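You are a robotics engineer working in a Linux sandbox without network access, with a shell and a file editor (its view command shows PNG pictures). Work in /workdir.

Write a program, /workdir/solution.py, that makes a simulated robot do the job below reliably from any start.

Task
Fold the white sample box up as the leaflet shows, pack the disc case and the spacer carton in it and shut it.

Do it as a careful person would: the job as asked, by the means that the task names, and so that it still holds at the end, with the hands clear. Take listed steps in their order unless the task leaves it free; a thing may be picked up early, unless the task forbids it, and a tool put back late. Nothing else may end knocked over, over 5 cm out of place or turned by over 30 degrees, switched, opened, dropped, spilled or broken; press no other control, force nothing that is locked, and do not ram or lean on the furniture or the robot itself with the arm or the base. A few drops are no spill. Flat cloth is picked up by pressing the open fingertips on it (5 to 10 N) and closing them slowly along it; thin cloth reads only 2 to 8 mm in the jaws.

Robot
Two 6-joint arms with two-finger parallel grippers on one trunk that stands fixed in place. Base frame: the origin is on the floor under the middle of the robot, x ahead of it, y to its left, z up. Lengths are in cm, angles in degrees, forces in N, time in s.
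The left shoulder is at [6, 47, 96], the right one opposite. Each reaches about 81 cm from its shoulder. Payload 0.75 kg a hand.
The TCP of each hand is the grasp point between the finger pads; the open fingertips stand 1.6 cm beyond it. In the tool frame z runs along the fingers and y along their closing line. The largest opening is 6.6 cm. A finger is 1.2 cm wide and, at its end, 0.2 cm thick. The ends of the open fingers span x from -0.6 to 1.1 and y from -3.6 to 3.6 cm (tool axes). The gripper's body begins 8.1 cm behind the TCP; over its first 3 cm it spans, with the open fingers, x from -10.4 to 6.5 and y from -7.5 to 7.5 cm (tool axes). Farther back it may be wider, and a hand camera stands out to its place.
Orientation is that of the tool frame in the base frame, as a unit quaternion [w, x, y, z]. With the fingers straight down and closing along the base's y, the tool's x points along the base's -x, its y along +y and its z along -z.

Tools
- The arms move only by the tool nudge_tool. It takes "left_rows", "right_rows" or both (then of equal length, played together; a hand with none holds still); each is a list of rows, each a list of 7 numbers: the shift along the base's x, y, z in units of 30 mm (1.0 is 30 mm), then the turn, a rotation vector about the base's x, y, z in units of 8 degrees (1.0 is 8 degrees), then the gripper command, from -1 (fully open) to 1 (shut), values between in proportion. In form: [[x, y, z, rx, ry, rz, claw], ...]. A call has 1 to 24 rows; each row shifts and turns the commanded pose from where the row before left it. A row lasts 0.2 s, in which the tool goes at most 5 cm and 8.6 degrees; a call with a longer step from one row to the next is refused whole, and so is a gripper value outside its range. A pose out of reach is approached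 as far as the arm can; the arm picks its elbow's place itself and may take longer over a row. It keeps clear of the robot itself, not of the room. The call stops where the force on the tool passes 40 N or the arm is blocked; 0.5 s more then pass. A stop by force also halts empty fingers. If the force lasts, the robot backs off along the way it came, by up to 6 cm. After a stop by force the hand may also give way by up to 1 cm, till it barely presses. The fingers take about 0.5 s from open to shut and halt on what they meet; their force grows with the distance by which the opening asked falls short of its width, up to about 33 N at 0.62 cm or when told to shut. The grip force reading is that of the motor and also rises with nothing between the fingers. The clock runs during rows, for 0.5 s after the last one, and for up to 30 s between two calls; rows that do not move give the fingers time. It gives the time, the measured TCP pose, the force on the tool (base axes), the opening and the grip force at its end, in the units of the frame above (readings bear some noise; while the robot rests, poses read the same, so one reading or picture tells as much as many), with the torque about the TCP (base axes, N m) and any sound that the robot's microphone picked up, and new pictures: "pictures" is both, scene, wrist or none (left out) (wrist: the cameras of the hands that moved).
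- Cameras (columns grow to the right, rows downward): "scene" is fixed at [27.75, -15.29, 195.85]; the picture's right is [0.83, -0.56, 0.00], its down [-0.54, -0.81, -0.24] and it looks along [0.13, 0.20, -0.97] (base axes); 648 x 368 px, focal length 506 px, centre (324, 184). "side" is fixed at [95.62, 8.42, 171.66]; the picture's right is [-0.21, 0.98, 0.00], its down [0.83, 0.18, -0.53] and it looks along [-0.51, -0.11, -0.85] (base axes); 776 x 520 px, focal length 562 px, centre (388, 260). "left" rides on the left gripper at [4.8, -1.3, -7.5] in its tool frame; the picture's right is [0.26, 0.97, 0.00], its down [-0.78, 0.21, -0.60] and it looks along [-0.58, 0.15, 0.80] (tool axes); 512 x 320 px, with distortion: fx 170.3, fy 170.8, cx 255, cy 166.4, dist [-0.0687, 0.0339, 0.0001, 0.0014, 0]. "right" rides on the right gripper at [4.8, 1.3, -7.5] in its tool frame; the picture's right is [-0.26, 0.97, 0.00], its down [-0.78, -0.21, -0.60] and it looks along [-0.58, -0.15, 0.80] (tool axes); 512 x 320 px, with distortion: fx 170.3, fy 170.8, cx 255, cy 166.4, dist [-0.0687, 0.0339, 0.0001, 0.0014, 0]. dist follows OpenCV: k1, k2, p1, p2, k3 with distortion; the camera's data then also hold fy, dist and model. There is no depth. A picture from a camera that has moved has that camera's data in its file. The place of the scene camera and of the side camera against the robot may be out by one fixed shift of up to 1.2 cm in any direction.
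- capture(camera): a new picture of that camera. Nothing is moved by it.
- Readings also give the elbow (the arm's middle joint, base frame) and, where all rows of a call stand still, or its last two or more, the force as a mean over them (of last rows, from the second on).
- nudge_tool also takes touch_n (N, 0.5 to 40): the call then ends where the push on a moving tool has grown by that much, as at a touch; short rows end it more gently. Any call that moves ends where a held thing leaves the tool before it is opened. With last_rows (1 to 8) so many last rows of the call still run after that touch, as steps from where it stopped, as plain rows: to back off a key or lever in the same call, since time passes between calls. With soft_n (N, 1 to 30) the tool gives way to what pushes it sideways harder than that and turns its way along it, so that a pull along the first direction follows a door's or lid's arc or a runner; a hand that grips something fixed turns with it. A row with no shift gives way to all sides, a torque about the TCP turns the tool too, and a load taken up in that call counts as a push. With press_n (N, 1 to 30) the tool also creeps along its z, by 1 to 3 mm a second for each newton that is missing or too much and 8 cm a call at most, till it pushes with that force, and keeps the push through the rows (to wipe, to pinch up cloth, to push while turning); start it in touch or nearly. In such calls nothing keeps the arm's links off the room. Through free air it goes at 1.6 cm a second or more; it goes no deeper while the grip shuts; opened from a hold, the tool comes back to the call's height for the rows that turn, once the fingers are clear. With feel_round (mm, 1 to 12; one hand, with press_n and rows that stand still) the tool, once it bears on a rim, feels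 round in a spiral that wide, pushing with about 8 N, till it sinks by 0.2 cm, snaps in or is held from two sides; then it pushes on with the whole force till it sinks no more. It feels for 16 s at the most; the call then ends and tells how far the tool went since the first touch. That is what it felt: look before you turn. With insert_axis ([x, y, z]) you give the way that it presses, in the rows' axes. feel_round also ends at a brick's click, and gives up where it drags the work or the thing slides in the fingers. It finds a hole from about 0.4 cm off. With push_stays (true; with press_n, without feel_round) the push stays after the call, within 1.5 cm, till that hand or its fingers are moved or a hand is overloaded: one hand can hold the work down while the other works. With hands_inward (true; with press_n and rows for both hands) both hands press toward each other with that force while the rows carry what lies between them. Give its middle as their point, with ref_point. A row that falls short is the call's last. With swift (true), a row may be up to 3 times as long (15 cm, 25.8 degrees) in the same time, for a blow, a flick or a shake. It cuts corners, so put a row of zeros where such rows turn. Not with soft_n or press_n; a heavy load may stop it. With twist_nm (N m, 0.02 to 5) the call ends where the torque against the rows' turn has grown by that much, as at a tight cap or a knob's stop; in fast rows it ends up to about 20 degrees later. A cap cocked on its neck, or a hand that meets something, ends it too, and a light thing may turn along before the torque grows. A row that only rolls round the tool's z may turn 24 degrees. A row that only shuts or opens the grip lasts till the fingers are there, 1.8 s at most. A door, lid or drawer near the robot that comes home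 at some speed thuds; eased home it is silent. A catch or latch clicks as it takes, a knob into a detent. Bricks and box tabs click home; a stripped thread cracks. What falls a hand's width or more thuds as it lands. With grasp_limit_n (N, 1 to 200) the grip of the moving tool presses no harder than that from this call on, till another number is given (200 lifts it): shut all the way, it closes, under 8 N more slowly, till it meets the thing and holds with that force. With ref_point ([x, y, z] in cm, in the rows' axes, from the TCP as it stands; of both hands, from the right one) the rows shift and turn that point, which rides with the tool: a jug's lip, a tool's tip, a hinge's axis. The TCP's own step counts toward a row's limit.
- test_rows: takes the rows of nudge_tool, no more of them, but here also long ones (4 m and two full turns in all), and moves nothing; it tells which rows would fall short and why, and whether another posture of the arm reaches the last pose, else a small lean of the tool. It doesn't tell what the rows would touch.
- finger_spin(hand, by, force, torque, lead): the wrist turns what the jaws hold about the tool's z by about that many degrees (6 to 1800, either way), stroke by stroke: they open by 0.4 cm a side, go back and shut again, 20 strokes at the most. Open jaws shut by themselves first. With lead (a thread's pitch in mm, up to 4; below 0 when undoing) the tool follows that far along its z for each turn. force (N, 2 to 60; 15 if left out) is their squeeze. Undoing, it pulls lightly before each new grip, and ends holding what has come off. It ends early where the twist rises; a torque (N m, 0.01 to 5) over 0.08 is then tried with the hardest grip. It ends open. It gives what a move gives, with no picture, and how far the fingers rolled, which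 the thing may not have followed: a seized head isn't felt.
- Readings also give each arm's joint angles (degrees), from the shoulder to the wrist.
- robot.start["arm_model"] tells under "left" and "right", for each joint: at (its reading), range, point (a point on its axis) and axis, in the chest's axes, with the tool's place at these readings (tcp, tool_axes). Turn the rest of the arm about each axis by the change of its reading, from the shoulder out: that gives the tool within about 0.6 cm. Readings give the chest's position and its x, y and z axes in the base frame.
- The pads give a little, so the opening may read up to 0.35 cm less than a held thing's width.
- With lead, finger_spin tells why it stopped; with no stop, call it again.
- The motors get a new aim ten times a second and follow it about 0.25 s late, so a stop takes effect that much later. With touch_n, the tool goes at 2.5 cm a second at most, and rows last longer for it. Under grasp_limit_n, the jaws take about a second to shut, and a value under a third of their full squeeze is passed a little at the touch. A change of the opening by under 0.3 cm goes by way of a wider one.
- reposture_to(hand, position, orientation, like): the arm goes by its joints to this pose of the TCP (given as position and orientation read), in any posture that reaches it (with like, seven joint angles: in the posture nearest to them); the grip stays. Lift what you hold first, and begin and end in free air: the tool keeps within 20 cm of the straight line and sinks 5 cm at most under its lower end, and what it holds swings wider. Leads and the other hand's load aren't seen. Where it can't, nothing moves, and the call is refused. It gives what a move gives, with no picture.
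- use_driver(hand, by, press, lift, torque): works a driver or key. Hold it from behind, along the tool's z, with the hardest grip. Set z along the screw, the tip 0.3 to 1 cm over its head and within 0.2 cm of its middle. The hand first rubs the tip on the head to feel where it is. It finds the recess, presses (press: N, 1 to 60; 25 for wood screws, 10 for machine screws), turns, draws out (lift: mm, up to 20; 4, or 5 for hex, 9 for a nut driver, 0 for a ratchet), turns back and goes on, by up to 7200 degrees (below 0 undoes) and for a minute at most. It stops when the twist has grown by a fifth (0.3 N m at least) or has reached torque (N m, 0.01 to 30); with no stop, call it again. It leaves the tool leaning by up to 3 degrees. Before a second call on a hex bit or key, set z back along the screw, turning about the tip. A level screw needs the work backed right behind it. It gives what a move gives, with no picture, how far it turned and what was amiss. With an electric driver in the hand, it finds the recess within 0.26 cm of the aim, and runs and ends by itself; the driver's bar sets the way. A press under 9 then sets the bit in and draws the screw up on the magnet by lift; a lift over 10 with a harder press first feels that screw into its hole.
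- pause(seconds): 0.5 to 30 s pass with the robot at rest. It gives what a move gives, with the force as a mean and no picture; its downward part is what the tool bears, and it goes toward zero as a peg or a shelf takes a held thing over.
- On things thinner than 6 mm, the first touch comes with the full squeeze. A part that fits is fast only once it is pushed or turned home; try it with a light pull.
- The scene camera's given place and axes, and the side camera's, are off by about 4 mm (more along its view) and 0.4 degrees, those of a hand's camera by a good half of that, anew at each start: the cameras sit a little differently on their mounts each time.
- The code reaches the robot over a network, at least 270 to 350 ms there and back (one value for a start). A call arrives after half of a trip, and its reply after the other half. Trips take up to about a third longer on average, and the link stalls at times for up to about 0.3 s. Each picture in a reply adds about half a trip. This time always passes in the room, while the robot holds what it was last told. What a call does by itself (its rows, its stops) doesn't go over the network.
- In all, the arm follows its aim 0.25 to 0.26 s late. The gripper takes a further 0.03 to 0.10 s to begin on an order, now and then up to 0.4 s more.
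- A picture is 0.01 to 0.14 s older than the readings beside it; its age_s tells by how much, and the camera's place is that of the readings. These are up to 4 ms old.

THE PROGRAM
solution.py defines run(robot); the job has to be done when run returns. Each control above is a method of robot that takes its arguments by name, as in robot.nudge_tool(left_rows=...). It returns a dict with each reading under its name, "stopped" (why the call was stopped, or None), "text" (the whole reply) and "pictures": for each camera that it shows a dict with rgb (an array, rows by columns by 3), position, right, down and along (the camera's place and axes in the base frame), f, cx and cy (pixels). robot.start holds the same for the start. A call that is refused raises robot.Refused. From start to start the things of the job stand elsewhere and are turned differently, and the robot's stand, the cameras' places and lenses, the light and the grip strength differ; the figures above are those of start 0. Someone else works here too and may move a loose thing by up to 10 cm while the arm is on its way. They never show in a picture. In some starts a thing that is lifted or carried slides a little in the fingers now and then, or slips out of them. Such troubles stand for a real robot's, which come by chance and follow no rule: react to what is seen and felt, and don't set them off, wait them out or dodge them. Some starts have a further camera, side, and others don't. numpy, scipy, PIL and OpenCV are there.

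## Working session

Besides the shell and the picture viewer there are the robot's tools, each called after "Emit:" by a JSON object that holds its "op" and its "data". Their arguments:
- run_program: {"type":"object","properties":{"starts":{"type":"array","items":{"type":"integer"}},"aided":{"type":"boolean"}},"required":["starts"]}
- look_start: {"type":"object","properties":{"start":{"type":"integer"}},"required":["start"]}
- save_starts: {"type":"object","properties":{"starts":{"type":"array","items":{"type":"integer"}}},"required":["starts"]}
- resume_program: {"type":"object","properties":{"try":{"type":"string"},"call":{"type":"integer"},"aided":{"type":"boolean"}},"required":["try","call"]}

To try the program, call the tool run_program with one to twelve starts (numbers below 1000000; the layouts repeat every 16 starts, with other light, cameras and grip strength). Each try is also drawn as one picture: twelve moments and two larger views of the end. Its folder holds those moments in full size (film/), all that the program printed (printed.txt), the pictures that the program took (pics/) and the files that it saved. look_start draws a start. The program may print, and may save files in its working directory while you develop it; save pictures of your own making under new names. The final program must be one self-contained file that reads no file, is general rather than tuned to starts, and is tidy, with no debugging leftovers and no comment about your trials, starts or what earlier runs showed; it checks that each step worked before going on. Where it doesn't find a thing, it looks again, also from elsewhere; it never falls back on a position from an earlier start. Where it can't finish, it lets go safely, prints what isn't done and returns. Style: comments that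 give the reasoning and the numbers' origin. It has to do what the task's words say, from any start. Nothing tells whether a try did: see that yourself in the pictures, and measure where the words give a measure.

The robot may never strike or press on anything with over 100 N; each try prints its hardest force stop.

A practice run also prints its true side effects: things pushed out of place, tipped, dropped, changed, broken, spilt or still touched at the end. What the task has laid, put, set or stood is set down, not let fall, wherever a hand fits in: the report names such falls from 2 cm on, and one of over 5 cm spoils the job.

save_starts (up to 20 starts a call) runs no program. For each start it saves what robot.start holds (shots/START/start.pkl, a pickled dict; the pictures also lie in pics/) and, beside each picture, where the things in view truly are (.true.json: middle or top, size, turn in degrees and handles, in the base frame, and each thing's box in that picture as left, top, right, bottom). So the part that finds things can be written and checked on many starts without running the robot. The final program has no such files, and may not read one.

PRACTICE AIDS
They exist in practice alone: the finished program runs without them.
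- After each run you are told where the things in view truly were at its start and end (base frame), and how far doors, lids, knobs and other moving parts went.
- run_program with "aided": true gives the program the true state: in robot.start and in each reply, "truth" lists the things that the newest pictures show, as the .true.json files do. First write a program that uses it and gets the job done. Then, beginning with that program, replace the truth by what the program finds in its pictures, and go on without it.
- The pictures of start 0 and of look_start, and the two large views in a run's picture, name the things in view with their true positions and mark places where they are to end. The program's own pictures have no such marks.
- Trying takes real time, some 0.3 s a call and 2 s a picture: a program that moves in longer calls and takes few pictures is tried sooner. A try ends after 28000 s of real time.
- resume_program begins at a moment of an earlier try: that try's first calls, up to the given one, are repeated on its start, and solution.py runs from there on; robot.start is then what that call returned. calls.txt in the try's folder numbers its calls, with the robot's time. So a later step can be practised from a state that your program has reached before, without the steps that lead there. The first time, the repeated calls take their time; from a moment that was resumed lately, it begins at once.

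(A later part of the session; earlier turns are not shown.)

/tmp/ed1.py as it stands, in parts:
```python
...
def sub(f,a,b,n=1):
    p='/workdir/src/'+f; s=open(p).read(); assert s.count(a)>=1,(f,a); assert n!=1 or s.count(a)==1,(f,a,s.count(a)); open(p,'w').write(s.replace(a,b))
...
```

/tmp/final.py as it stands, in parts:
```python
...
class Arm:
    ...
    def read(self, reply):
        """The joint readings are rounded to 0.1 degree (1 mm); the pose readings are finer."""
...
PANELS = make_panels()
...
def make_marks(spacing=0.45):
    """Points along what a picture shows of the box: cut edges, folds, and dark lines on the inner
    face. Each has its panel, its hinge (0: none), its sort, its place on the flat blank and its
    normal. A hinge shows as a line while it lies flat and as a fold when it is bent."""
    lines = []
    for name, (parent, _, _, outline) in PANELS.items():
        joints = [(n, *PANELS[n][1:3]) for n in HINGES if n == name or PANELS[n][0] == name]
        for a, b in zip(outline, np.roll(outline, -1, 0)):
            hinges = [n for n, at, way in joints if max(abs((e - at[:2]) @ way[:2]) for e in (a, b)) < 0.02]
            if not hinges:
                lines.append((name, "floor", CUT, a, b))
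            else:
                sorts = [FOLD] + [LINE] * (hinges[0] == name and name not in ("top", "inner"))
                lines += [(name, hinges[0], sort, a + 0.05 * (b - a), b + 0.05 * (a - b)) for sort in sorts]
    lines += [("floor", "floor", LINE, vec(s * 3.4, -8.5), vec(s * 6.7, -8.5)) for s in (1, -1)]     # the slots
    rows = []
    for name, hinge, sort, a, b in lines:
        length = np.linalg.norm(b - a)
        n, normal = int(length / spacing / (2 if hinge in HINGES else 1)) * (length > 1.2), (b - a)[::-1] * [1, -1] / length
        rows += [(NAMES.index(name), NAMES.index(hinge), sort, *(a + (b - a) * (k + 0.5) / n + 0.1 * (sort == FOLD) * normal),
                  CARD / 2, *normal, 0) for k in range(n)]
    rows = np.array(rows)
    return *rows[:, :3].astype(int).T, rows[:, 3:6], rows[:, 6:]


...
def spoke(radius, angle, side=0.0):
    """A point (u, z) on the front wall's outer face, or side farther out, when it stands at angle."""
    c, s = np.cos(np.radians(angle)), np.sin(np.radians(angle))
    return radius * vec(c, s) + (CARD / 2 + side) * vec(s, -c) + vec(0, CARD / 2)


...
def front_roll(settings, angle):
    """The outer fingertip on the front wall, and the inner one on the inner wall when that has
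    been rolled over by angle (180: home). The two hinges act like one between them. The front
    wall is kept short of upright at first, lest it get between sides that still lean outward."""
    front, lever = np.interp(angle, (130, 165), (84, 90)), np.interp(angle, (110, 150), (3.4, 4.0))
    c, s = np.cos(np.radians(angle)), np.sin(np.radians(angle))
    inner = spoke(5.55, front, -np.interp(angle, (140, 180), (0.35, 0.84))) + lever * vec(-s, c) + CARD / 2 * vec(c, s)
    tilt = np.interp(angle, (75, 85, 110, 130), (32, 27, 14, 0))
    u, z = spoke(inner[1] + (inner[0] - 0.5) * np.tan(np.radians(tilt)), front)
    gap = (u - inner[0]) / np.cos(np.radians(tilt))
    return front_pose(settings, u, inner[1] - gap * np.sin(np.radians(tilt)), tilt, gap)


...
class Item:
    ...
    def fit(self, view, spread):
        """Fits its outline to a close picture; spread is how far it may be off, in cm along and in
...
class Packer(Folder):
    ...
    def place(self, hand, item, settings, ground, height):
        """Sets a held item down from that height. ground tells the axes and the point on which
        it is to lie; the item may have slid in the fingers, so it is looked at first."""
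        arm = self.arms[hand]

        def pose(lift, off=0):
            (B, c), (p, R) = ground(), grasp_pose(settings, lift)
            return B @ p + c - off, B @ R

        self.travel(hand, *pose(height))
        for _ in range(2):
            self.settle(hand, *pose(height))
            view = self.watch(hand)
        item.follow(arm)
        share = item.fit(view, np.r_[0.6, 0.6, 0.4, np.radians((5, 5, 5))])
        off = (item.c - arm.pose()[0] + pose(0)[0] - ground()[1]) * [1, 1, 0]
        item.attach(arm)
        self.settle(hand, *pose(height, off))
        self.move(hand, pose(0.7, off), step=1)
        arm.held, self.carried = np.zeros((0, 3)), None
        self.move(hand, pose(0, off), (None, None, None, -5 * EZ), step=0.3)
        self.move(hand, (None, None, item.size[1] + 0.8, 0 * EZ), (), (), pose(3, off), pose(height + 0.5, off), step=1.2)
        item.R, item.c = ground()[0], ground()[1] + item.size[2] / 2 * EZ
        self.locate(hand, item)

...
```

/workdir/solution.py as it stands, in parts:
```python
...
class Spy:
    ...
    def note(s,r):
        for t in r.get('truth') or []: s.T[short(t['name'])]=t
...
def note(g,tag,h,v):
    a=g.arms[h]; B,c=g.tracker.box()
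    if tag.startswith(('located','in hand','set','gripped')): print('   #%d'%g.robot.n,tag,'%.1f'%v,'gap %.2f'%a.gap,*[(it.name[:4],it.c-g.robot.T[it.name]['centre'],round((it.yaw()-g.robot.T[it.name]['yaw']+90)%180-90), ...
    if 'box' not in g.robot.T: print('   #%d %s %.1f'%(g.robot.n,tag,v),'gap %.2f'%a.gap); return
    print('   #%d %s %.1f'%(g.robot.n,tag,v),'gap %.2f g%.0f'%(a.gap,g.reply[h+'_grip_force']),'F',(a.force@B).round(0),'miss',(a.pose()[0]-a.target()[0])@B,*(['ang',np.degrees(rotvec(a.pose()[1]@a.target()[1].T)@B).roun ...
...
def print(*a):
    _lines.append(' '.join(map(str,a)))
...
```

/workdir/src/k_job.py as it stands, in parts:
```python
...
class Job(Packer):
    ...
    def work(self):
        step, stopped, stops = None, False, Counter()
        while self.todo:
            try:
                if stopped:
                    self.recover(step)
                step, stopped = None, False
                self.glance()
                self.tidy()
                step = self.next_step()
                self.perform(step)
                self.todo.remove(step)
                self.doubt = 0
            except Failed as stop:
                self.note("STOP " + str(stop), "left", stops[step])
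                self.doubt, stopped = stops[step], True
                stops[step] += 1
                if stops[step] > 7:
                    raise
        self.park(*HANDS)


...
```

```bash
cd /workdir; python3 - <<'EOF'
exec(open('/tmp/ed1.py').read())
sub('c_box.py','for name, (parent, _, _, outline) in PANELS.items():','for name, (*_, outline) in PANELS.items():')
sub('g_ways.py','    u, z = spoke(inner[1] + (inner[0] - 0.5) * np.tan(np.radians(tilt)), front)\n','    u = spoke(inner[1] + (inner[0] - 0.5) * np.tan(np.radians(tilt)), front)[0]\n')
sub('j_pack.py','        share = item.fit(view, np.r_[0.6, 0.6, 0.4, np.radians((5, 5, 5))])\n        self.note("in hand %.2f" % share, hand, 0)\n','        item.fit(view, np.r_[0.6, 0.6, 0.4, np.radians((5, 5, 5))])\n')
sub('k_job.py','                self.note("STOP " + str(stop), "left", stops[step])\n','                self.note("STOP " + str(stop), "left", stops[step])\n                print("Stopped at %.0f s: %s" % (self.reply["t"], stop))\n')
EOF
python3 dev/final.py; grep -n "note\|truth\|open(" solution.py; cat dev/fake.py | head -60; head -c 600 runs/098_start187/calls.txt
```

```text
2547 lines; longest 152
# kinematic dry run of solution.py: python dev/fake.py START [angle]
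import sys,json,pickle,os,copy
src=open('/workdir/solution.py').read(); exec(src)
s=int(sys.argv[1]); st=pickle.load(open(f'/workdir/shots/{s%16}/start.pkl','rb')); st['truth']=sum((json.load(open(f'/workdir/shots/{s%16}/pics/000_{c}.true.json'))['things'] for c in st['pictures']),[])
os.makedirs('/tmp/fake',exist_ok=True); os.chdir('/tmp/fake')
class Fake:
    class Refused(Exception): pass
    def __init__(s):
        s.start=st; s.r={k:v for k,v in st.items() if k not in('pictures','truth')}; s.a={h:Arm(h,st) for h in HANDS}; s.c={h:s.a[h].fk(s.a[h].q)[:2] for h in HANDS}; s.q={h:s.a[h].q for h in HANDS}
    def set(s,h,near=None):
        a=s.a[h]; p,R=s.c[h]; q,_,sp=a.ik(p,R)
        if sp<0 or (q<a.limits[:,0]).any() or (q>a.limits[:,1]).any(): print('FAKE: out of reach',h,q); return
        s.q[h]=q; q=q-a.slack(q)[0]; p,R,_=a.fk(q); x,y,z,w=Rotation.from_matrix(R).as_quat()
        s.r.update({h+'_position':p-R@TIP,h+'_orientation':[w,x,y,z],h+'_joint angles':np.insert(np.degrees(q),2,0)})
    def out(s,**k):
        s.r['t']+=1
        for t in st['truth']:
            if 'now' in t and len(sys.argv)>2: t['now']=float(sys.argv[2])
        return dict(s.r,stopped=None,text='heard click',truth=st['truth'],**{'pictures':{},**k})
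    def nudge_tool(s,**k):
        for h in HANDS:
            for row in k.get(h+'_rows',[]):
                assert len(k[h+'_rows'])<=24 and np.linalg.norm(row[:3])<=5/3 and np.linalg.norm(row[3:6])<=8.6/8
                p,R=s.c[h]; R1=turn(np.radians(row[3:6])*8)@R; s.c[h]=p-R@TIP+3*np.array(row[:3])+R1@TIP,R1; s.set(h); o=3.3*(1-row[6]); s.r[h+'_opening']=o+.8 if min(abs(o-4.4),abs(o-4))<1e-6 else max(o,.2)
        return s.out()
    def reposture_to(s,hand,position,orientation,like):
        R=Rotation.from_quat(np.roll(orientation,-1)).as_matrix(); s.c[hand]=np.array(position)+R@TIP,R; s.set(hand,np.radians(like)[JOINTS]); return s.out()
    def pause(s,seconds): return s.out()
    def capture(s,camera): return s.out(pictures={camera:st['pictures'][camera]})
Tracker.update=lambda s,v:(s.__dict__.update(last=([],[],0),share=1.,count=100,merit=50),s.aim(v))
Finder.see=lambda g,c,H,S:[g.tracker.expect(h,a,1) for h,a in zip(H,((88,92) if g.swung else (26,1)) if H==LID else S[1])]
Tracker.find_fingers=lambda s,v:None
def fm(g,hand,guesses,*a,**k):
    for n,(v,sd) in guesses.items(): g.tracker.expect(n,v if n in('front','back') or v>50 or 'ear' in n else max(v,g.tracker.angles()[n]+25),1)
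    print('measured',{n:round(g.tracker.angles()[n]) for n in guesses})
Folder.measure=fm; Folder.note=lambda *a:None
Folder.level=lambda g,h,f,p,t:t
Item.fit=lambda s,v,sp:1.
_up=Tracker.update
def sb(g,v,*a):
    T={t['name']:t for t in st['truth']}['white sample box']; g.tracker.put(rot(EZ,T['yaw']),vec(*T['centre'])); return True
Finder.spot_box=sb
def si(g,v,it):
    if it.c is None:
        T={t['name']:t for t in st['truth']+json.load(open(f'/workdir/shots/{s%16+16}/pics/000_scene.true.json'))['things']}[it.name]; it.c=vec(*T['centre']); it.R=rot(EZ,T['yaw'])
    g.solids[it.name]=Solid.block(it.size,it.c,it.R); return True
Finder.spot_item=si
_rake=Packer.rake
def rk(g,it,h,se): it.c=it.c-3*it.R@se[2]; _rake(g,it,h,se)
Packer.rake=rk
Spy.note=lambda s,r:None
save=lambda *a:None
LIMIT=3000
run(Fake())
1 2.9 s reposture_to
2 3.9 s reposture_to
3 7.7 s nudge_tool
4 10.3 s nudge_tool
5 10.6 s capture
6 11.1 s capture
7 13.3 s capture
8 14.2 s capture
9 15.6 s capture
10 20.1 s nudge_tool
11 20.4 s capture
12 26.4 s nudge_tool
13 29.0 s nudge_tool
14 29.3 s capture
15 35.3 s nudge_tool
16 40.9 s nudge_tool
17 44.7 s nudge_tool
18 45.0 s capture
19 49.4 s nudge_tool
20 49.7 s capture
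21 55.6 s nudge_tool
22 61.0 s nudge_tool
23 61.3 s capture
24 66.2 s nudge_tool
25 71.8 s nudge_tool
26 72.1 s capture
27 78.0 s nudge_tool
28 83.6 s nudge_tool
29 85.4 s nudge_tool
30 85.7 s capture
31 90.0 s nudg
```

```bash
cd /workdir; sed 's/^Spy.note=.*//' dev/fake.py > dev/fake_final.py; time python3 dev/fake_final.py 7 2>&1 | tail -8; cp solution.py bak/final_1.py
```

```text
Stopped at 629 s: the lid has not stayed shut
Stopped at 670 s: the lid has not stayed shut
Stopped at 711 s: the lid has not stayed shut
Stopped at 752 s: the lid has not stayed shut
Stopped at 793 s: the lid has not stayed shut
Stopped at 834 s: the lid has not stayed shut
Stopped at 875 s: the lid has not stayed shut
Not done, because the lid has not stayed shut: lid
real	0m56.159s
user	0m53.627s
sys	0m0.845s
```

Emit:
{"op": "run_program", "data": {"starts": [197,198,199,200,201,202,203,204,205,206,207,208]}}

```text
start 197: the program ran to its end; ended at 2526 s after 1197 calls; force stops 1, the hardest at 40 N; side effects: none; picture: runs/099_start197/film.png
truly, at the start (base frame, cm): white sample box middle [38.2, -2.6, 74.1], turned -1.0 degrees; disc case middle [33.4, -30.8, 75.1], turned -81.0 degrees; white sample box inside top [38.2, -2.4, 74.3], turned -1.0 degrees; spacer carton middle [51.9, -30.3, 75.1], turned -156.0 degrees; white sample box inner wall middle [38.0, -20.0, 74.1], turned to -0.0 degrees (shut 90.0, open 0.0); white sample box wall top middle [38.0, -17.2, 74.1], turned to -0.0 degrees (shut 90.0, open 0.0); white sample box back wall middle [38.3, 9.2, 74.1], turned to -0.0 degrees (shut 90.0, open 0.0); white sample box front wall middle [38.0, -14.3, 74.1], turned to -0.0 degrees (shut 90.0, open 0.0); white sample box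 left back ear middle [26.6, 9.2, 74.1], turned to 0.0 degrees (shut 90.0, open 0.0); white sample box left side middle [26.5, -2.4, 74.1], turned to 0.0 degrees (shut 90.0, open 0.0); white sample box left front ear middle [26.3, -14.2, 74.1], turned to -0.0 degrees (shut 90.0, open 0.0); white sample box right back ear middle [50.0, 9.0, 74.1], turned to 0.0 degrees (shut 90.0, open 0.0); white sample box right side middle [49.9, -2.7, 74.1], turned to 0.0 degrees (shut 90.0, open 0.0); white sample box right front ear middle [49.7, -14.4, 74.1], turned to -0.0 degrees (shut 90.0, open 0.0); white sample box lid middle [38.4, 20.4, 74.1], turned to 0.0 degrees (shut 90.0, open 0.0); white sample box left lid wing middle [27.7, 20.8, 74.1], turned to 0.0 degrees (shut 90.0, open 0.0)
truly, at the end (base frame, cm): white sample box middle [43.7, -2.7, 74.1], turned 9.0 degrees; disc case middle [42.7, 1.8, 75.4], turned 9.0 degrees; white sample box inside top [43.6, -2.5, 74.3], turned 9.0 degrees; spacer carton middle [44.0, -5.0, 75.4], turned -171.0 degrees; white sample box left front ear middle [39.0, -12.4, 76.7], turned to 89.6 degrees (shut 90.0, open 0.0); white sample box wall top middle [45.1, -11.4, 79.3], turned to 89.4 degrees (shut 90.0, open 0.0); white sample box front wall middle [45.2, -11.7, 76.7], turned to 89.4 degrees (shut 90.0, open 0.0); white sample box lid flap middle [45.0, -10.6, 77.6], turned to 88.3 degrees (shut 90.0, open 0.0); white sample box inner wall middle [45.0, -11.0, 76.7], turned to 89.8 degrees (shut 90.0, open 0.0)
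truly, parts that move: white sample box inner wall turns from 90 (shut) to 0 (open) degrees: -0 at the start, -0 to 153.8 on the way, 89.8 at the end; white sample box wall top turns from 90 (shut) to 0 (open) degrees: -0 at the start, -0 to 92 on the way, 89.4 at the end; white sample box back wall turns from 90 (shut) to 0 (open) degrees: -0 at the start, -2 to 90.5 on the way, 87.4 at the end; white sample box front wall turns from 90 (shut) to 0 (open) degrees: -0 at the start, -0.3 to 90.7 on the way, 89.4 at the end; white sample box left back ear turns from 90 (shut) to 0 (open) degrees: 0 at the start, -74 to 155.5 on the way, 89.4 at the end; white sample box left side turns from 90 (shut) to 0 (open) degrees: 0 at the start, 0 to 161.2 on the way, 89.6 at the end; white sample box left front ear turns from 90 (shut) to 0 (open) degrees: -0 at the start, -73.7 to 151.9 on the way, 89.6 at the end; white sample box right back ear turns from 90 (shut) to 0 (open) degrees: 0 at the start, -75.3 to 155.3 on the way, 89.5 at the end
Stopped at 1400 s: stopped in row 1 (left hand): the force on the tool passed its limit at 40 N (the readings are from after the stop); the commanded pose is now the measured one

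start 198: the program ran to its end; ended at 2496 s after 1210 calls; force stops 1, the hardest at 46 N; side effects: none; picture: runs/099_start198/film.png
truly, at the start (base frame, cm): white sample box middle [32.9, 11.7, 74.1], turned 30.0 degrees; disc case middle [50.7, -14.5, 75.1], turned 130.0 degrees; white sample box inside top [32.9, 11.9, 74.3], turned 30.0 degrees; spacer carton middle [61.1, -4.0, 75.1], turned 173.0 degrees; white sample box back wall middle [27.1, 21.9, 74.1], turned to -0.0 degrees (shut 90.0, open 0.0); white sample box right side middle [43.1, 17.6, 74.1], turned to 0.0 degrees (shut 90.0, open 0.0); white sample box left side middle [22.8, 5.9, 74.1], turned to 0.0 degrees (shut 90.0, open 0.0); white sample box right back ear middle [37.2, 27.7, 74.1], turned to 0.0 degrees (shut 90.0, open 0.0); white sample box left back ear middle [17.0, 16.0, 74.1], turned to 0.0 degrees (shut 90.0, open 0.0); white sample box front wall middle [38.8, 1.6, 74.1], turned to -0.0 degrees (shut 90.0, open 0.0); white sample box lid middle [21.5, 31.6, 74.1], turned to 0.0 degrees (shut 90.0, open 0.0); white sample box wall top middle [40.3, -0.9, 74.1], turned to -0.0 degrees (shut 90.0, open 0.0); white sample box right front ear middle [49.0, 7.4, 74.1], turned to -0.0 degrees (shut 90.0, open 0.0); white sample box left front ear middle [28.7, -4.3, 74.1], turned to -0.0 degrees (shut 90.0, open 0.0); leaflet middle [57.9, 29.7, 87.3], turned -45.0 degrees; white sample box right lid wing middle [30.5, 37.2, 74.1], turned to 0.0 degrees (shut 90.0, open 0.0)
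truly, at the end (base frame, cm): white sample box middle [35.6, -3.1, 74.1], turned 9.0 degrees; disc case middle [34.6, 1.3, 75.4], turned 9.0 degrees; white sample box inside top [35.6, -3.0, 74.3], turned 9.0 degrees; spacer carton middle [36.0, -5.6, 75.4], turned 9.0 degrees; white sample box wall top middle [37.0, -11.9, 79.2], turned to 90.6 degrees (shut 90.0, open 0.0); white sample box left front ear middle [30.9, -12.9, 76.7], turned to 89.6 degrees (shut 90.0, open 0.0); leaflet middle [57.9, 29.7, 87.3], turned -45.0 degrees; white sample box front wall middle [37.1, -12.2, 76.7], turned to 89.4 degrees (shut 90.0, open 0.0); white sample box inner wall middle [37.0, -11.5, 76.7], turned to 88.6 degrees (shut 90.0, open 0.0); white sample box lid flap middle [36.9, -11.0, 76.7], turned to 85.8 degrees (shut 90.0, open 0.0); white sample box right front ear middle [43.2, -10.8, 76.7], turned to 89.6 degrees (shut 90.0, open 0.0)
truly, parts that move: white sample box back wall turns from 90 (shut) to 0 (open) degrees: -0 at the start, -1.6 to 90.7 on the way, 87.7 at the end; white sample box right side turns from 90 (shut) to 0 (open) degrees: 0 at the start, 0 to 162 on the way, 89.6 at the end; white sample box left side turns from 90 (shut) to 0 (open) degrees: 0 at the start, 0 to 162 on the way, 89.6 at the end; white sample box right back ear turns from 90 (shut) to 0 (open) degrees: 0 at the start, -77.1 to 154 on the way, 89.5 at the end; white sample box left back ear turns from 90 (shut) to 0 (open) degrees: 0 at the start, -77 to 155.8 on the way, 89.5 at the end; white sample box front wall turns from 90 (shut) to 0 (open) degrees: -0 at the start, -0.3 to 90.6 on the way, 89.4 at the end; white sample box lid turns from 90 (shut) to 0 (open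) degrees: 0 at the start, -1 to 94.5 on the way, 93.9 at the end; white sample box wall top turns from 90 (shut) to 0 (open) degrees: -0 at the start, -0.1 to 94.1 on the way, 90.6 at the end
Stopped at 2386 s: the lid has not stayed shut

start 199: the program ran to its end; ended at 3230 s after 1530 calls; force stops 1, the hardest at 40 N; side effects: none; picture: runs/099_start199/film.png
truly, at the start (base frame, cm): white sample box middle [37.6, 20.0, 74.1], turned 59.0 degrees; disc case middle [53.0, -5.6, 75.1], turned -59.0 degrees; white sample box inside top [37.5, 20.1, 74.3], turned 59.0 degrees; spacer carton middle [61.5, 8.3, 75.1], turned 128.0 degrees; white sample box back wall middle [27.6, 26.1, 74.1], turned to -0.0 degrees (shut 90.0, open 0.0); white sample box right side middle [43.7, 30.1, 74.1], turned to 0.0 degrees (shut 90.0, open 0.0); white sample box right back ear middle [33.7, 36.1, 74.1], turned to 0.0 degrees (shut 90.0, open 0.0); white sample box left side middle [31.6, 10.0, 74.1], turned to 0.0 degrees (shut 90.0, open 0.0); white sample box left back ear middle [21.6, 16.1, 74.1], turned to 0.0 degrees (shut 90.0, open 0.0); white sample box front wall middle [47.7, 14.0, 74.1], turned to -0.0 degrees (shut 90.0, open 0.0); white sample box lid middle [18.0, 31.9, 74.1], turned to 0.0 degrees (shut 90.0, open 0.0); white sample box wall top middle [50.1, 12.5, 74.1], turned to -0.0 degrees (shut 90.0, open 0.0); white sample box right front ear middle [53.7, 24.0, 74.1], turned to -0.0 degrees (shut 90.0, open 0.0); white sample box left front ear middle [41.6, 4.0, 74.1], turned to -0.0 degrees (shut 90.0, open 0.0); white sample box right lid wing middle [23.2, 41.2, 74.1], turned to 0.0 degrees (shut 90.0,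 open 0.0); white sample box inner wall middle [52.6, 11.0, 74.1], turned to -0.0 degrees (shut 90.0, open 0.0)
truly, at the end (base frame, cm): white sample box middle [43.2, -2.1, 74.1], turned 9.0 degrees; disc case middle [42.4, 2.0, 75.4], turned 9.0 degrees; white sample box inside top [43.2, -1.9, 74.3], turned 9.0 degrees; spacer carton middle [43.6, -4.9, 75.4], turned -172.0 degrees; leaflet middle [50.7, 47.8, 87.3], turned -47.0 degrees; white sample box left front ear middle [38.4, -11.7, 76.7], turned to 89.6 degrees (shut 90.0, open 0.0); white sample box wall top middle [44.5, -10.8, 79.2], turned to 90.8 degrees (shut 90.0, open 0.0); white sample box front wall middle [44.6, -11.1, 76.7], turned to 89.4 degrees (shut 90.0, open 0.0); white sample box inner wall middle [44.5, -10.4, 76.7], turned to 88.4 degrees (shut 90.0, open 0.0)
truly, parts that move: white sample box back wall turns from 90 (shut) to 0 (open) degrees: -0 at the start, -1.6 to 90.5 on the way, 87.7 at the end; white sample box right side turns from 90 (shut) to 0 (open) degrees: 0 at the start, 0 to 162.2 on the way, 89.6 at the end; white sample box right back ear turns from 90 (shut) to 0 (open) degrees: 0 at the start, -78.1 to 155.4 on the way, 89.5 at the end; white sample box left side turns from 90 (shut) to 0 (open) degrees: 0 at the start, 0 to 154.1 on the way, 89.6 at the end; white sample box left back ear turns from 90 (shut) to 0 (open) degrees: 0 at the start, -49.8 to 152.9 on the way, 89.5 at the end; white sample box front wall turns from 90 (shut) to 0 (open) degrees: -0 at the start, -0.4 to 90.5 on the way, 89.4 at the end; white sample box lid turns from 90 (shut) to 0 (open) degrees: 0 at the start, -0.9 to 94.5 on the way, 94.5 at the end; white sample box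 wall top turns from 90 (shut) to 0 (open) degrees: -0 at the start, -0 to 93.9 on the way, 90.8 at the end

start 200: the program ran to its end; ended at 2122 s after 1044 calls; force stops 1, the hardest at 49 N; side effects: none; picture: runs/099_start200/film.png
truly, at the start (base frame, cm): white sample box middle [49.0, 3.7, 74.1], turned 5.0 degrees; disc case middle [37.5, -34.0, 75.1], turned 33.0 degrees; white sample box inside top [49.0, 3.8, 74.3], turned 5.0 degrees; spacer carton middle [51.9, -29.3, 75.1], turned 118.0 degrees; white sample box inner wall middle [50.5, -13.7, 74.1], turned to -0.0 degrees (shut 90.0, open 0.0); white sample box left side middle [37.3, 2.7, 74.1], turned to 0.0 degrees (shut 90.0, open 0.0); white sample box wall top middle [50.2, -10.9, 74.1], turned to -0.0 degrees (shut 90.0, open 0.0); white sample box left back ear middle [36.4, 14.3, 74.1], turned to 0.0 degrees (shut 90.0, open 0.0); white sample box left front ear middle [38.3, -9.0, 74.1], turned to -0.0 degrees (shut 90.0, open 0.0); white sample box front wall middle [50.0, -8.0, 74.1], turned to -0.0 degrees (shut 90.0, open 0.0); white sample box left lid wing middle [36.4, 26.0, 74.1], turned to 0.0 degrees (shut 90.0, open 0.0); white sample box back wall middle [48.0, 15.4, 74.1], turned to -0.0 degrees (shut 90.0, open 0.0); white sample box right front ear middle [61.7, -7.0, 74.1], turned to -0.0 degrees (shut 90.0, open 0.0); white sample box lid middle [47.1, 26.5, 74.1], turned to 0.0 degrees (shut 90.0, open 0.0)
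truly, at the end (base frame, cm): white sample box middle [41.8, -4.5, 74.1], turned 5.0 degrees; disc case middle [41.0, -0.5, 75.4], turned -176.0 degrees; white sample box inside top [41.8, -4.3, 74.3], turned 5.0 degrees; spacer carton middle [42.1, -7.3, 75.4], turned 4.0 degrees; white sample box left front ear middle [36.4, -13.9, 76.7], turned to 89.6 degrees (shut 90.0, open 0.0); white sample box wall top middle [42.7, -13.3, 79.2], turned to 92.6 degrees (shut 90.0, open 0.0); white sample box front wall middle [42.7, -13.7, 76.7], turned to 89.5 degrees (shut 90.0, open 0.0); white sample box inner wall middle [42.6, -13.0, 76.7], turned to 86.6 degrees (shut 90.0, open 0.0); white sample box lid flap middle [42.6, -12.5, 76.7], turned to 86.0 degrees (shut 90.0, open 0.0)
truly, parts that move: white sample box inner wall turns from 90 (shut) to 0 (open) degrees: -0 at the start, -0 to 109.8 on the way, 86.6 at the end; white sample box left side turns from 90 (shut) to 0 (open) degrees: 0 at the start, 0 to 162 on the way, 89.7 at the end; white sample box wall top turns from 90 (shut) to 0 (open) degrees: -0 at the start, -0.1 to 94.4 on the way, 92.6 at the end; white sample box left back ear turns from 90 (shut) to 0 (open) degrees: 0 at the start, -77.3 to 156.2 on the way, 89.5 at the end; white sample box left front ear turns from 90 (shut) to 0 (open) degrees: -0 at the start, -76.9 to 154.9 on the way, 89.6 at the end; white sample box front wall turns from 90 (shut) to 0 (open) degrees: -0 at the start, -0.2 to 90.5 on the way, 89.5 at the end; white sample box left lid wing turns from 90 (shut) to 0 (open) degrees: 0 at the start, 0 to 161.8 on the way, 89.3 at the end; white sample box back wall turns from 90 (shut) to 0 (open) degrees: -0 at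 the start, -1.8 to 90.5 on the way, 87.6 at the end

start 201: the program ran to its end; ended at 2281 s after 1088 calls; force stops 1, the hardest at 42 N; side effects: none; picture: runs/099_start201/film.png
truly, at the start (base frame, cm): white sample box middle [39.9, 0.0, 74.1], turned -7.0 degrees; disc case middle [37.9, -31.0, 75.1], turned -148.0 degrees; white sample box inside top [39.9, 0.2, 74.3], turned -7.0 degrees; spacer carton middle [52.0, -32.1, 75.1], turned -54.0 degrees; white sample box left side middle [28.3, 1.5, 74.1], turned to -0.0 degrees (shut 90.0, open 0.0); white sample box left back ear middle [29.7, 13.0, 74.1], turned to 0.0 degrees (shut 90.0, open 0.0); white sample box back wall middle [41.3, 11.7, 74.1], turned to -0.0 degrees (shut 90.0, open 0.0); white sample box left front ear middle [26.9, -10.2, 74.1], turned to -0.0 degrees (shut 90.0, open 0.0); white sample box front wall middle [38.5, -11.6, 74.1], turned to -0.0 degrees (shut 90.0, open 0.0); white sample box left lid wing middle [32.1, 24.4, 74.1], turned to 0.0 degrees (shut 90.0, open 0.0); white sample box right side middle [51.5, -1.4, 74.1], turned to 0.0 degrees (shut 90.0, open 0.0); white sample box lid middle [42.7, 22.8, 74.1], turned to 0.0 degrees (shut 90.0, open 0.0); white sample box right back ear middle [52.9, 10.2, 74.1], turned to 0.0 degrees (shut 90.0, open 0.0); white sample box wall top middle [38.1, -14.5, 74.1], turned to -0.0 degrees (shut 90.0, open 0.0); white sample box inner wall middle [37.8, -17.3, 74.1], turned to -0.0 degrees (shut 90.0, open 0.0); white sample box right lid wing middle [53.3, 21.9, 74.1], turned to 0.0 degrees (shut 90.0, open 0.0)
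truly, at the end (base frame, cm): white sample box middle [38.4, 1.6, 74.1], turned -7.0 degrees; disc case middle [38.4, 5.4, 75.4], turned -7.0 degrees; white sample box inside top [38.4, 1.7, 74.3], turned -7.0 degrees; spacer carton middle [38.0, -1.5, 75.4], turned 172.0 degrees; white sample box left back ear middle [33.2, 11.1, 76.7], turned to 89.5 degrees (shut 90.0, open 0.0); white sample box back wall middle [39.5, 10.8, 76.7], turned to 87.6 degrees (shut 90.0, open 0.0); white sample box wall top middle [37.2, -7.2, 79.3], turned to 82.4 degrees (shut 90.0, open 0.0); white sample box left front ear middle [31.1, -6.4, 76.7], turned to 89.6 degrees (shut 90.0, open 0.0); white sample box front wall middle [37.2, -7.5, 76.7], turned to 89.5 degrees (shut 90.0, open 0.0); white sample box inner wall middle [37.3, -6.8, 76.8], turned to 96.7 degrees (shut 90.0, open 0.0)
truly, parts that move: white sample box left side turns from 90 (shut) to 0 (open) degrees: -0 at the start, -0 to 162.1 on the way, 90.1 at the end; white sample box left back ear turns from 90 (shut) to 0 (open) degrees: 0 at the start, -77.7 to 153.7 on the way, 89.5 at the end; white sample box back wall turns from 90 (shut) to 0 (open) degrees: -0 at the start, -1.9 to 90.5 on the way, 87.6 at the end; white sample box left front ear turns from 90 (shut) to 0 (open) degrees: -0 at the start, -77.3 to 150.1 on the way, 89.6 at the end; white sample box front wall turns from 90 (shut) to 0 (open) degrees: -0 at the start, -0.2 to 90.7 on the way, 89.5 at the end; white sample box left lid wing turns from 90 (shut) to 0 (open) degrees: 0 at the start, 0 to 159.2 on the way, 89.8 at the end; white sample box right side turns from 90 (shut) to 0 (open) degrees: 0 at the start, 0 to 161.5 on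 the way, 91.3 at the end; white sample box lid turns from 90 (shut) to 0 (open) degrees: 0 at the start, -1.1 to 94.6 on the way, 94.1 at the end
Stopped at 1291 s: stopped in row 7 (left hand): the force on the tool passed its limit at 42 N (the readings are from after the stop); the commanded pose is now the measured one

start 202: the program ran to its end; ended at 2283 s after 1063 calls; force stops 1, the hardest at 44 N; side effects: none; picture: runs/099_start202/film.png
truly, at the start (base frame, cm): white sample box middle [38.2, 12.2, 74.1], turned 64.0 degrees; disc case middle [54.4, -17.8, 75.1], turned 141.0 degrees; white sample box inside top [38.1, 12.3, 74.3], turned 64.0 degrees; spacer carton middle [65.3, -11.7, 75.1], turned -88.0 degrees; white sample box back wall middle [27.6, 17.3, 74.1], turned to -0.0 degrees (shut 90.0, open 0.0); white sample box left side middle [33.1, 1.6, 74.1], turned to 0.0 degrees (shut 90.0, open 0.0); white sample box left back ear middle [22.6, 6.7, 74.1], turned to 0.0 degrees (shut 90.0, open 0.0); white sample box right side middle [43.3, 22.7, 74.1], turned to 0.0 degrees (shut 90.0, open 0.0); white sample box right back ear middle [32.8, 27.8, 74.1], turned to 0.0 degrees (shut 90.0, open 0.0); white sample box lid middle [17.6, 22.1, 74.1], turned to 0.0 degrees (shut 90.0, open 0.0); white sample box front wall middle [48.8, 7.1, 74.1], turned to -0.0 degrees (shut 90.0, open 0.0); white sample box left lid wing middle [12.6, 12.6, 74.1], turned to 0.0 degrees (shut 90.0, open 0.0); white sample box left front ear middle [43.7, -3.5, 74.1], turned to -0.0 degrees (shut 90.0, open 0.0); white sample box wall top middle [51.4, 5.8, 74.1], turned to -0.0 degrees (shut 90.0, open 0.0); white sample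 box right lid wing middle [21.9, 31.9, 74.1], turned to 0.0 degrees (shut 90.0, open 0.0); white sample box right front ear middle [53.9, 17.6, 74.1], turned to -0.0 degrees (shut 90.0, open 0.0)
truly, at the end (base frame, cm): white sample box middle [42.5, -4.2, 74.1], turned 6.0 degrees; disc case middle [42.0, -0.9, 75.4], turned -175.0 degrees; white sample box inside top [42.5, -4.0, 74.3], turned 6.0 degrees; spacer carton middle [68.2, -5.6, 75.1], turned -85.0 degrees; white sample box lid flap middle [39.7, 24.8, 85.5], turned to 76.4 degrees (shut 90.0, open 0.0); white sample box left lid wing middle [31.8, 16.0, 81.8], turned to 89.9 degrees (shut 90.0, open 0.0); white sample box lid middle [40.4, 17.4, 79.9], turned to -1.2 degrees (shut 90.0, open 0.0); leaflet middle [55.8, 42.2, 87.3], turned -49.0 degrees; white sample box right lid wing middle [48.9, 17.7, 81.8], turned to 96.1 degrees (shut 90.0, open 0.0); white sample box wall top middle [43.3, -13.0, 79.2], turned to 91.9 degrees (shut 90.0, open 0.0); white sample box front wall middle [43.4, -13.4, 76.7], turned to 89.5 degrees (shut 90.0, open 0.0); white sample box inner wall middle [43.3, -12.6, 76.7], turned to 87.3 degrees (shut 90.0, open 0.0); white sample box left back ear middle [35.3, 4.0, 76.7], turned to 88.4 degrees (shut 90.0, open 0.0)
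truly, parts that move: white sample box back wall turns from 90 (shut) to 0 (open) degrees: -0 at the start, -2.1 to 71.5 on the way, 25.2 at the end; white sample box left side turns from 90 (shut) to 0 (open) degrees: 0 at the start, 0 to 161.8 on the way, 89.7 at the end; white sample box left back ear turns from 90 (shut) to 0 (open) degrees: 0 at the start, -76.5 to 155.2 on the way, 88.4 at the end; white sample box right side turns from 90 (shut) to 0 (open) degrees: 0 at the start, 0 to 162.1 on the way, 90.2 at the end; white sample box right back ear turns from 90 (shut) to 0 (open) degrees: 0 at the start, -77.6 to 156 on the way, 88.6 at the end; white sample box lid turns from 90 (shut) to 0 (open) degrees: 0 at the start, -1.2 to 6.6 on the way, -1.2 at the end; white sample box front wall turns from 90 (shut) to 0 (open) degrees: -0 at the start, -0.3 to 90.6 on the way, 89.5 at the end; white sample box left lid wing turns from 90 (shut) to 0 (open) degrees: 0 at the start, 0 to 160.6 on the way, 89.9 at the end
Stopped at 2034 s: no hand reaches the spacer carton
Stopped at 2066 s: no hand reaches the spacer carton
Stopped at 2082 s: no hand reaches the spacer carton
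Stopped at 2119 s: no hand reaches the spacer carton
Stopped at 2161 s: no hand reaches the spacer carton
Stopped at 2200 s: no hand reaches the spacer carton
Stopped at 2247 s: no hand reaches the spacer carton
Stopped at 2279 s: no hand reaches the spacer carton
Not done, because no hand reaches the spacer carton: spacer carton, lid

start 203: the program ran to its end; ended at 2054 s after 1016 calls; force stops 0; side effects: none; picture: runs/099_start203/film.png
truly, at the start (base frame, cm): white sample box middle [42.6, 0.5, 74.1], turned -14.0 degrees; disc case middle [35.1, -26.1, 75.1], turned -91.0 degrees; white sample box inside top [42.7, 0.7, 74.3], turned -14.0 degrees; spacer carton middle [53.4, -31.3, 75.1], turned 77.0 degrees; white sample box left side middle [31.3, 3.3, 74.1], turned to 0.0 degrees (shut 90.0, open 0.0); white sample box left back ear middle [34.0, 14.7, 74.1], turned to 0.0 degrees (shut 90.0, open 0.0); white sample box back wall middle [45.4, 11.9, 74.1], turned to -0.0 degrees (shut 90.0, open 0.0); white sample box left front ear middle [28.5, -8.1, 74.1], turned to -0.0 degrees (shut 90.0, open 0.0); white sample box front wall middle [39.9, -10.9, 74.1], turned to -0.0 degrees (shut 90.0, open 0.0); white sample box inner wall middle [38.5, -16.4, 74.1], turned to -0.0 degrees (shut 90.0, open 0.0); white sample box left lid wing middle [37.7, 25.7, 74.1], turned to 0.0 degrees (shut 90.0, open 0.0); white sample box wall top middle [39.2, -13.7, 74.1], turned to -0.0 degrees (shut 90.0, open 0.0); white sample box right side middle [54.0, -2.2, 74.1], turned to 0.0 degrees (shut 90.0, open 0.0); white sample box lid middle [48.1, 22.8, 74.1], turned to 0.0 degrees (shut 90.0, open 0.0); white sample box right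 back ear middle [56.8, 9.1, 74.1], turned to 0.0 degrees (shut 90.0, open 0.0); white sample box right front ear middle [51.2, -13.6, 74.1], turned to -0.0 degrees (shut 90.0, open 0.0)
truly, at the end (base frame, cm): white sample box middle [39.1, -0.8, 74.1], turned -1.0 degrees; disc case middle [39.1, 3.1, 75.4], turned -2.0 degrees; white sample box inside top [39.1, -0.6, 74.3], turned -1.0 degrees; spacer carton middle [39.0, -3.7, 75.4], turned 178.0 degrees; white sample box wall top middle [38.9, -9.6, 79.3], turned to 88.9 degrees (shut 90.0, open 0.0); white sample box left front ear middle [32.7, -9.5, 76.7], turned to 89.6 degrees (shut 90.0, open 0.0); white sample box front wall middle [38.9, -10.0, 76.7], turned to 89.4 degrees (shut 90.0, open 0.0); white sample box lid flap middle [38.9, -8.8, 77.8], turned to 88.9 degrees (shut 90.0, open 0.0); white sample box inner wall middle [38.9, -9.3, 76.8], turned to 90.3 degrees (shut 90.0, open 0.0); white sample box left back ear middle [33.0, 8.2, 76.7], turned to 89.4 degrees (shut 90.0, open 0.0); white sample box back wall middle [39.4, 8.5, 76.7], turned to 87.4 degrees (shut 90.0, open 0.0)
truly, parts that move: white sample box left side turns from 90 (shut) to 0 (open) degrees: 0 at the start, 0 to 161.8 on the way, 89.5 at the end; white sample box left back ear turns from 90 (shut) to 0 (open) degrees: 0 at the start, -76.6 to 157.5 on the way, 89.4 at the end; white sample box back wall turns from 90 (shut) to 0 (open) degrees: -0 at the start, -1.6 to 90.5 on the way, 87.4 at the end; white sample box left front ear turns from 90 (shut) to 0 (open) degrees: -0 at the start, -76.2 to 152.4 on the way, 89.6 at the end; white sample box front wall turns from 90 (shut) to 0 (open) degrees: -0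 at the start, -0.2 to 90.6 on the way, 89.4 at the end; white sample box inner wall turns from 90 (shut) to 0 (open) degrees: -0 at the start, -0 to 134.3 on the way, 90.3 at the end; white sample box left lid wing turns from 90 (shut) to 0 (open) degrees: 0 at the start, 0 to 160.2 on the way, 89 at the end; white sample box wall top turns from 90 (shut) to 0 (open) degrees: -0 at the start, -0.1 to 90.8 on the way, 88.9 at the end

start 204: the program ran to its end; ended at 2419 s after 1128 calls; force stops 1, the hardest at 40 N; side effects: none; picture: runs/099_start204/film.png
truly, at the start (base frame, cm): white sample box middle [34.5, 3.1, 74.1], turned -12.0 degrees; disc case middle [27.3, -31.9, 75.1], turned -112.0 degrees; white sample box inside top [34.6, 3.3, 74.3], turned -12.0 degrees; spacer carton middle [40.0, -34.6, 75.1], turned 139.0 degrees; white sample box front wall middle [32.2, -8.4, 74.1], turned to -0.0 degrees (shut 90.0, open 0.0); white sample box right side middle [46.0, 0.7, 74.1], turned to 0.0 degrees (shut 90.0, open 0.0); white sample box left side middle [23.1, 5.5, 74.1], turned to 0.0 degrees (shut 90.0, open 0.0); white sample box back wall middle [36.9, 14.6, 74.1], turned to -0.0 degrees (shut 90.0, open 0.0); white sample box wall top middle [31.6, -11.2, 74.1], turned to -0.0 degrees (shut 90.0, open 0.0); white sample box right front ear middle [43.6, -10.8, 74.1], turned to -0.0 degrees (shut 90.0, open 0.0); white sample box left front ear middle [20.7, -6.0, 74.1], turned to -0.0 degrees (shut 90.0, open 0.0); white sample box right back ear middle [48.4, 12.2, 74.1], turned to 0.0 degrees (shut 90.0, open 0.0); white sample box inner wall middle [31.0, -14.0, 74.1], turned to -0.0 degrees (shut 90.0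, open 0.0); white sample box left back ear middle [25.4, 16.9, 74.1], turned to 0.0 degrees (shut 90.0, open 0.0); white sample box lid middle [39.2, 25.6, 74.1], turned to 0.0 degrees (shut 90.0, open 0.0); white sample box right lid wing middle [49.7, 23.7, 74.1], turned to 0.0 degrees (shut 90.0, open 0.0)
truly, at the end (base frame, cm): white sample box middle [39.9, -1.0, 74.1], turned 1.0 degrees; disc case middle [39.7, 2.5, 75.4], turned 1.0 degrees; white sample box inside top [39.9, -0.9, 74.3], turned 1.0 degrees; spacer carton middle [39.9, -3.9, 75.4], turned 1.0 degrees; white sample box wall top middle [40.1, -9.9, 79.2], turned to 90.8 degrees (shut 90.0, open 0.0); white sample box left front ear middle [33.9, -10.0, 76.7], turned to 89.6 degrees (shut 90.0, open 0.0); white sample box front wall middle [40.1, -10.2, 76.7], turned to 89.4 degrees (shut 90.0, open 0.0); white sample box left back ear middle [33.4, 7.7, 76.7], turned to 89.5 degrees (shut 90.0, open 0.0); white sample box inner wall middle [40.1, -9.5, 76.7], turned to 88.4 degrees (shut 90.0, open 0.0); white sample box lid flap middle [40.1, -9.1, 76.7], turned to 85.9 degrees (shut 90.0, open 0.0); white sample box back wall middle [39.7, 8.2, 76.7], turned to 87.6 degrees (shut 90.0, open 0.0)
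truly, parts that move: white sample box front wall turns from 90 (shut) to 0 (open) degrees: -0 at the start, -0.2 to 90.6 on the way, 89.4 at the end; white sample box right side turns from 90 (shut) to 0 (open) degrees: 0 at the start, 0 to 156.3 on the way, 89.6 at the end; white sample box left side turns from 90 (shut) to 0 (open) degrees: 0 at the start, 0 to 161.8 on the way, 89.6 at the end; white sample box back wall turns from 90 (shut) to 0 (open) degrees: -0 at the start, -1.3 to 90.5 on the way, 87.6 at the end; white sample box wall top turns from 90 (shut) to 0 (open) degrees: -0 at the start, -0.1 to 93.2 on the way, 90.8 at the end; white sample box right front ear turns from 90 (shut) to 0 (open) degrees: -0 at the start, -56.3 to 154.7 on the way, 89.6 at the end; white sample box left front ear turns from 90 (shut) to 0 (open) degrees: -0 at the start, -76.3 to 155.3 on the way, 89.6 at the end; white sample box right back ear turns from 90 (shut) to 0 (open) degrees: 0 at the start, -56.6 to 157.7 on the way, 89.4 at the end
Stopped at 305 s: no hand reaches the right side

start 205: the program ran to its end; ended at 2266 s after 1115 calls; force stops 2, the hardest at 40 N; side effects: none; picture: runs/099_start205/film.png
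truly, at the start (base frame, cm): white sample box middle [47.1, 4.7, 74.1], turned 3.0 degrees; disc case middle [39.6, -33.0, 75.1], turned -32.0 degrees; white sample box inside top [47.1, 4.9, 74.3], turned 3.0 degrees; spacer carton middle [52.2, -33.0, 75.1], turned 98.0 degrees; white sample box inner wall middle [47.9, -12.7, 74.1], turned to -0.0 degrees (shut 90.0, open 0.0); white sample box left front ear middle [36.0, -7.6, 74.1], turned to -0.0 degrees (shut 90.0, open 0.0); white sample box wall top middle [47.8, -9.9, 74.1], turned to -0.0 degrees (shut 90.0, open 0.0); white sample box front wall middle [47.7, -7.0, 74.1], turned to -0.0 degrees (shut 90.0, open 0.0); white sample box left side middle [35.4, 4.2, 74.1], turned to 0.0 degrees (shut 90.0, open 0.0); white sample box left back ear middle [34.9, 15.8, 74.1], turned to 0.0 degrees (shut 90.0, open 0.0); white sample box right front ear middle [59.3, -6.5, 74.1], turned to -0.0 degrees (shut 90.0, open 0.0); white sample box back wall middle [46.6, 16.4, 74.1], turned to -0.0 degrees (shut 90.0, open 0.0); white sample box left lid wing middle [35.4, 27.5, 74.1], turned to 0.0 degrees (shut 90.0, open 0.0); white sample box lid middle [46.1, 27.6, 74.1], turned to 0.0 degrees (shut 90.0, open 0.0); white sample box right side middle [58.8, 5.2, 74.1], turned to 0.0 degrees (shut 90.0, open 0.0)
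truly, at the end (base frame, cm): white sample box middle [41.5, 0.7, 74.1], turned 8.0 degrees; disc case middle [41.0, 4.6, 75.4], turned 7.0 degrees; white sample box inside top [41.5, 0.8, 74.3], turned 8.0 degrees; spacer carton middle [41.8, -2.2, 75.4], turned -173.0 degrees; white sample box left back ear middle [34.1, 8.6, 76.7], turned to 89.4 degrees (shut 90.0, open 0.0); white sample box left front ear middle [36.5, -8.9, 76.7], turned to 89.6 degrees (shut 90.0, open 0.0); white sample box back wall middle [40.3, 9.9, 76.7], turned to 87.4 degrees (shut 90.0, open 0.0); white sample box wall top middle [42.7, -8.1, 79.3], turned to 88.6 degrees (shut 90.0, open 0.0)
truly, parts that move: white sample box inner wall turns from 90 (shut) to 0 (open) degrees: -0 at the start, -0 to 133.8 on the way, 90.6 at the end; white sample box left front ear turns from 90 (shut) to 0 (open) degrees: -0 at the start, -76.1 to 154.6 on the way, 89.6 at the end; white sample box wall top turns from 90 (shut) to 0 (open) degrees: -0 at the start, -0.7 to 90.5 on the way, 88.6 at the end; white sample box front wall turns from 90 (shut) to 0 (open) degrees: -0 at the start, -0.5 to 90.6 on the way, 89.4 at the end; white sample box left side turns from 90 (shut) to 0 (open) degrees: 0 at the start, 0 to 161.8 on the way, 89.6 at the end; white sample box left back ear turns from 90 (shut) to 0 (open) degrees: 0 at the start, -76.4 to 156.7 on the way, 89.4 at the end; white sample box right front ear turns from 90 (shut) to 0 (open) degrees: -0 at the start, -73.9 to 156.2 on the way, 89.6 at the end; white sample box back wall turns from 90 (shut) to 0 (open) degrees: -0 at the start, -2 to 90.5 on the way, 87.4 at the end
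Stopped at 1491 s: stopped in row 5 (left hand): the force on the tool passed its limit at 40 N (the readings are from after the stop); the commanded pose is now the measured one

start 206: the program ran to its end; ended at 2996 s after 1469 calls; force stops 2, the hardest at 40 N; side effects: none; picture: runs/099_start206/film.png
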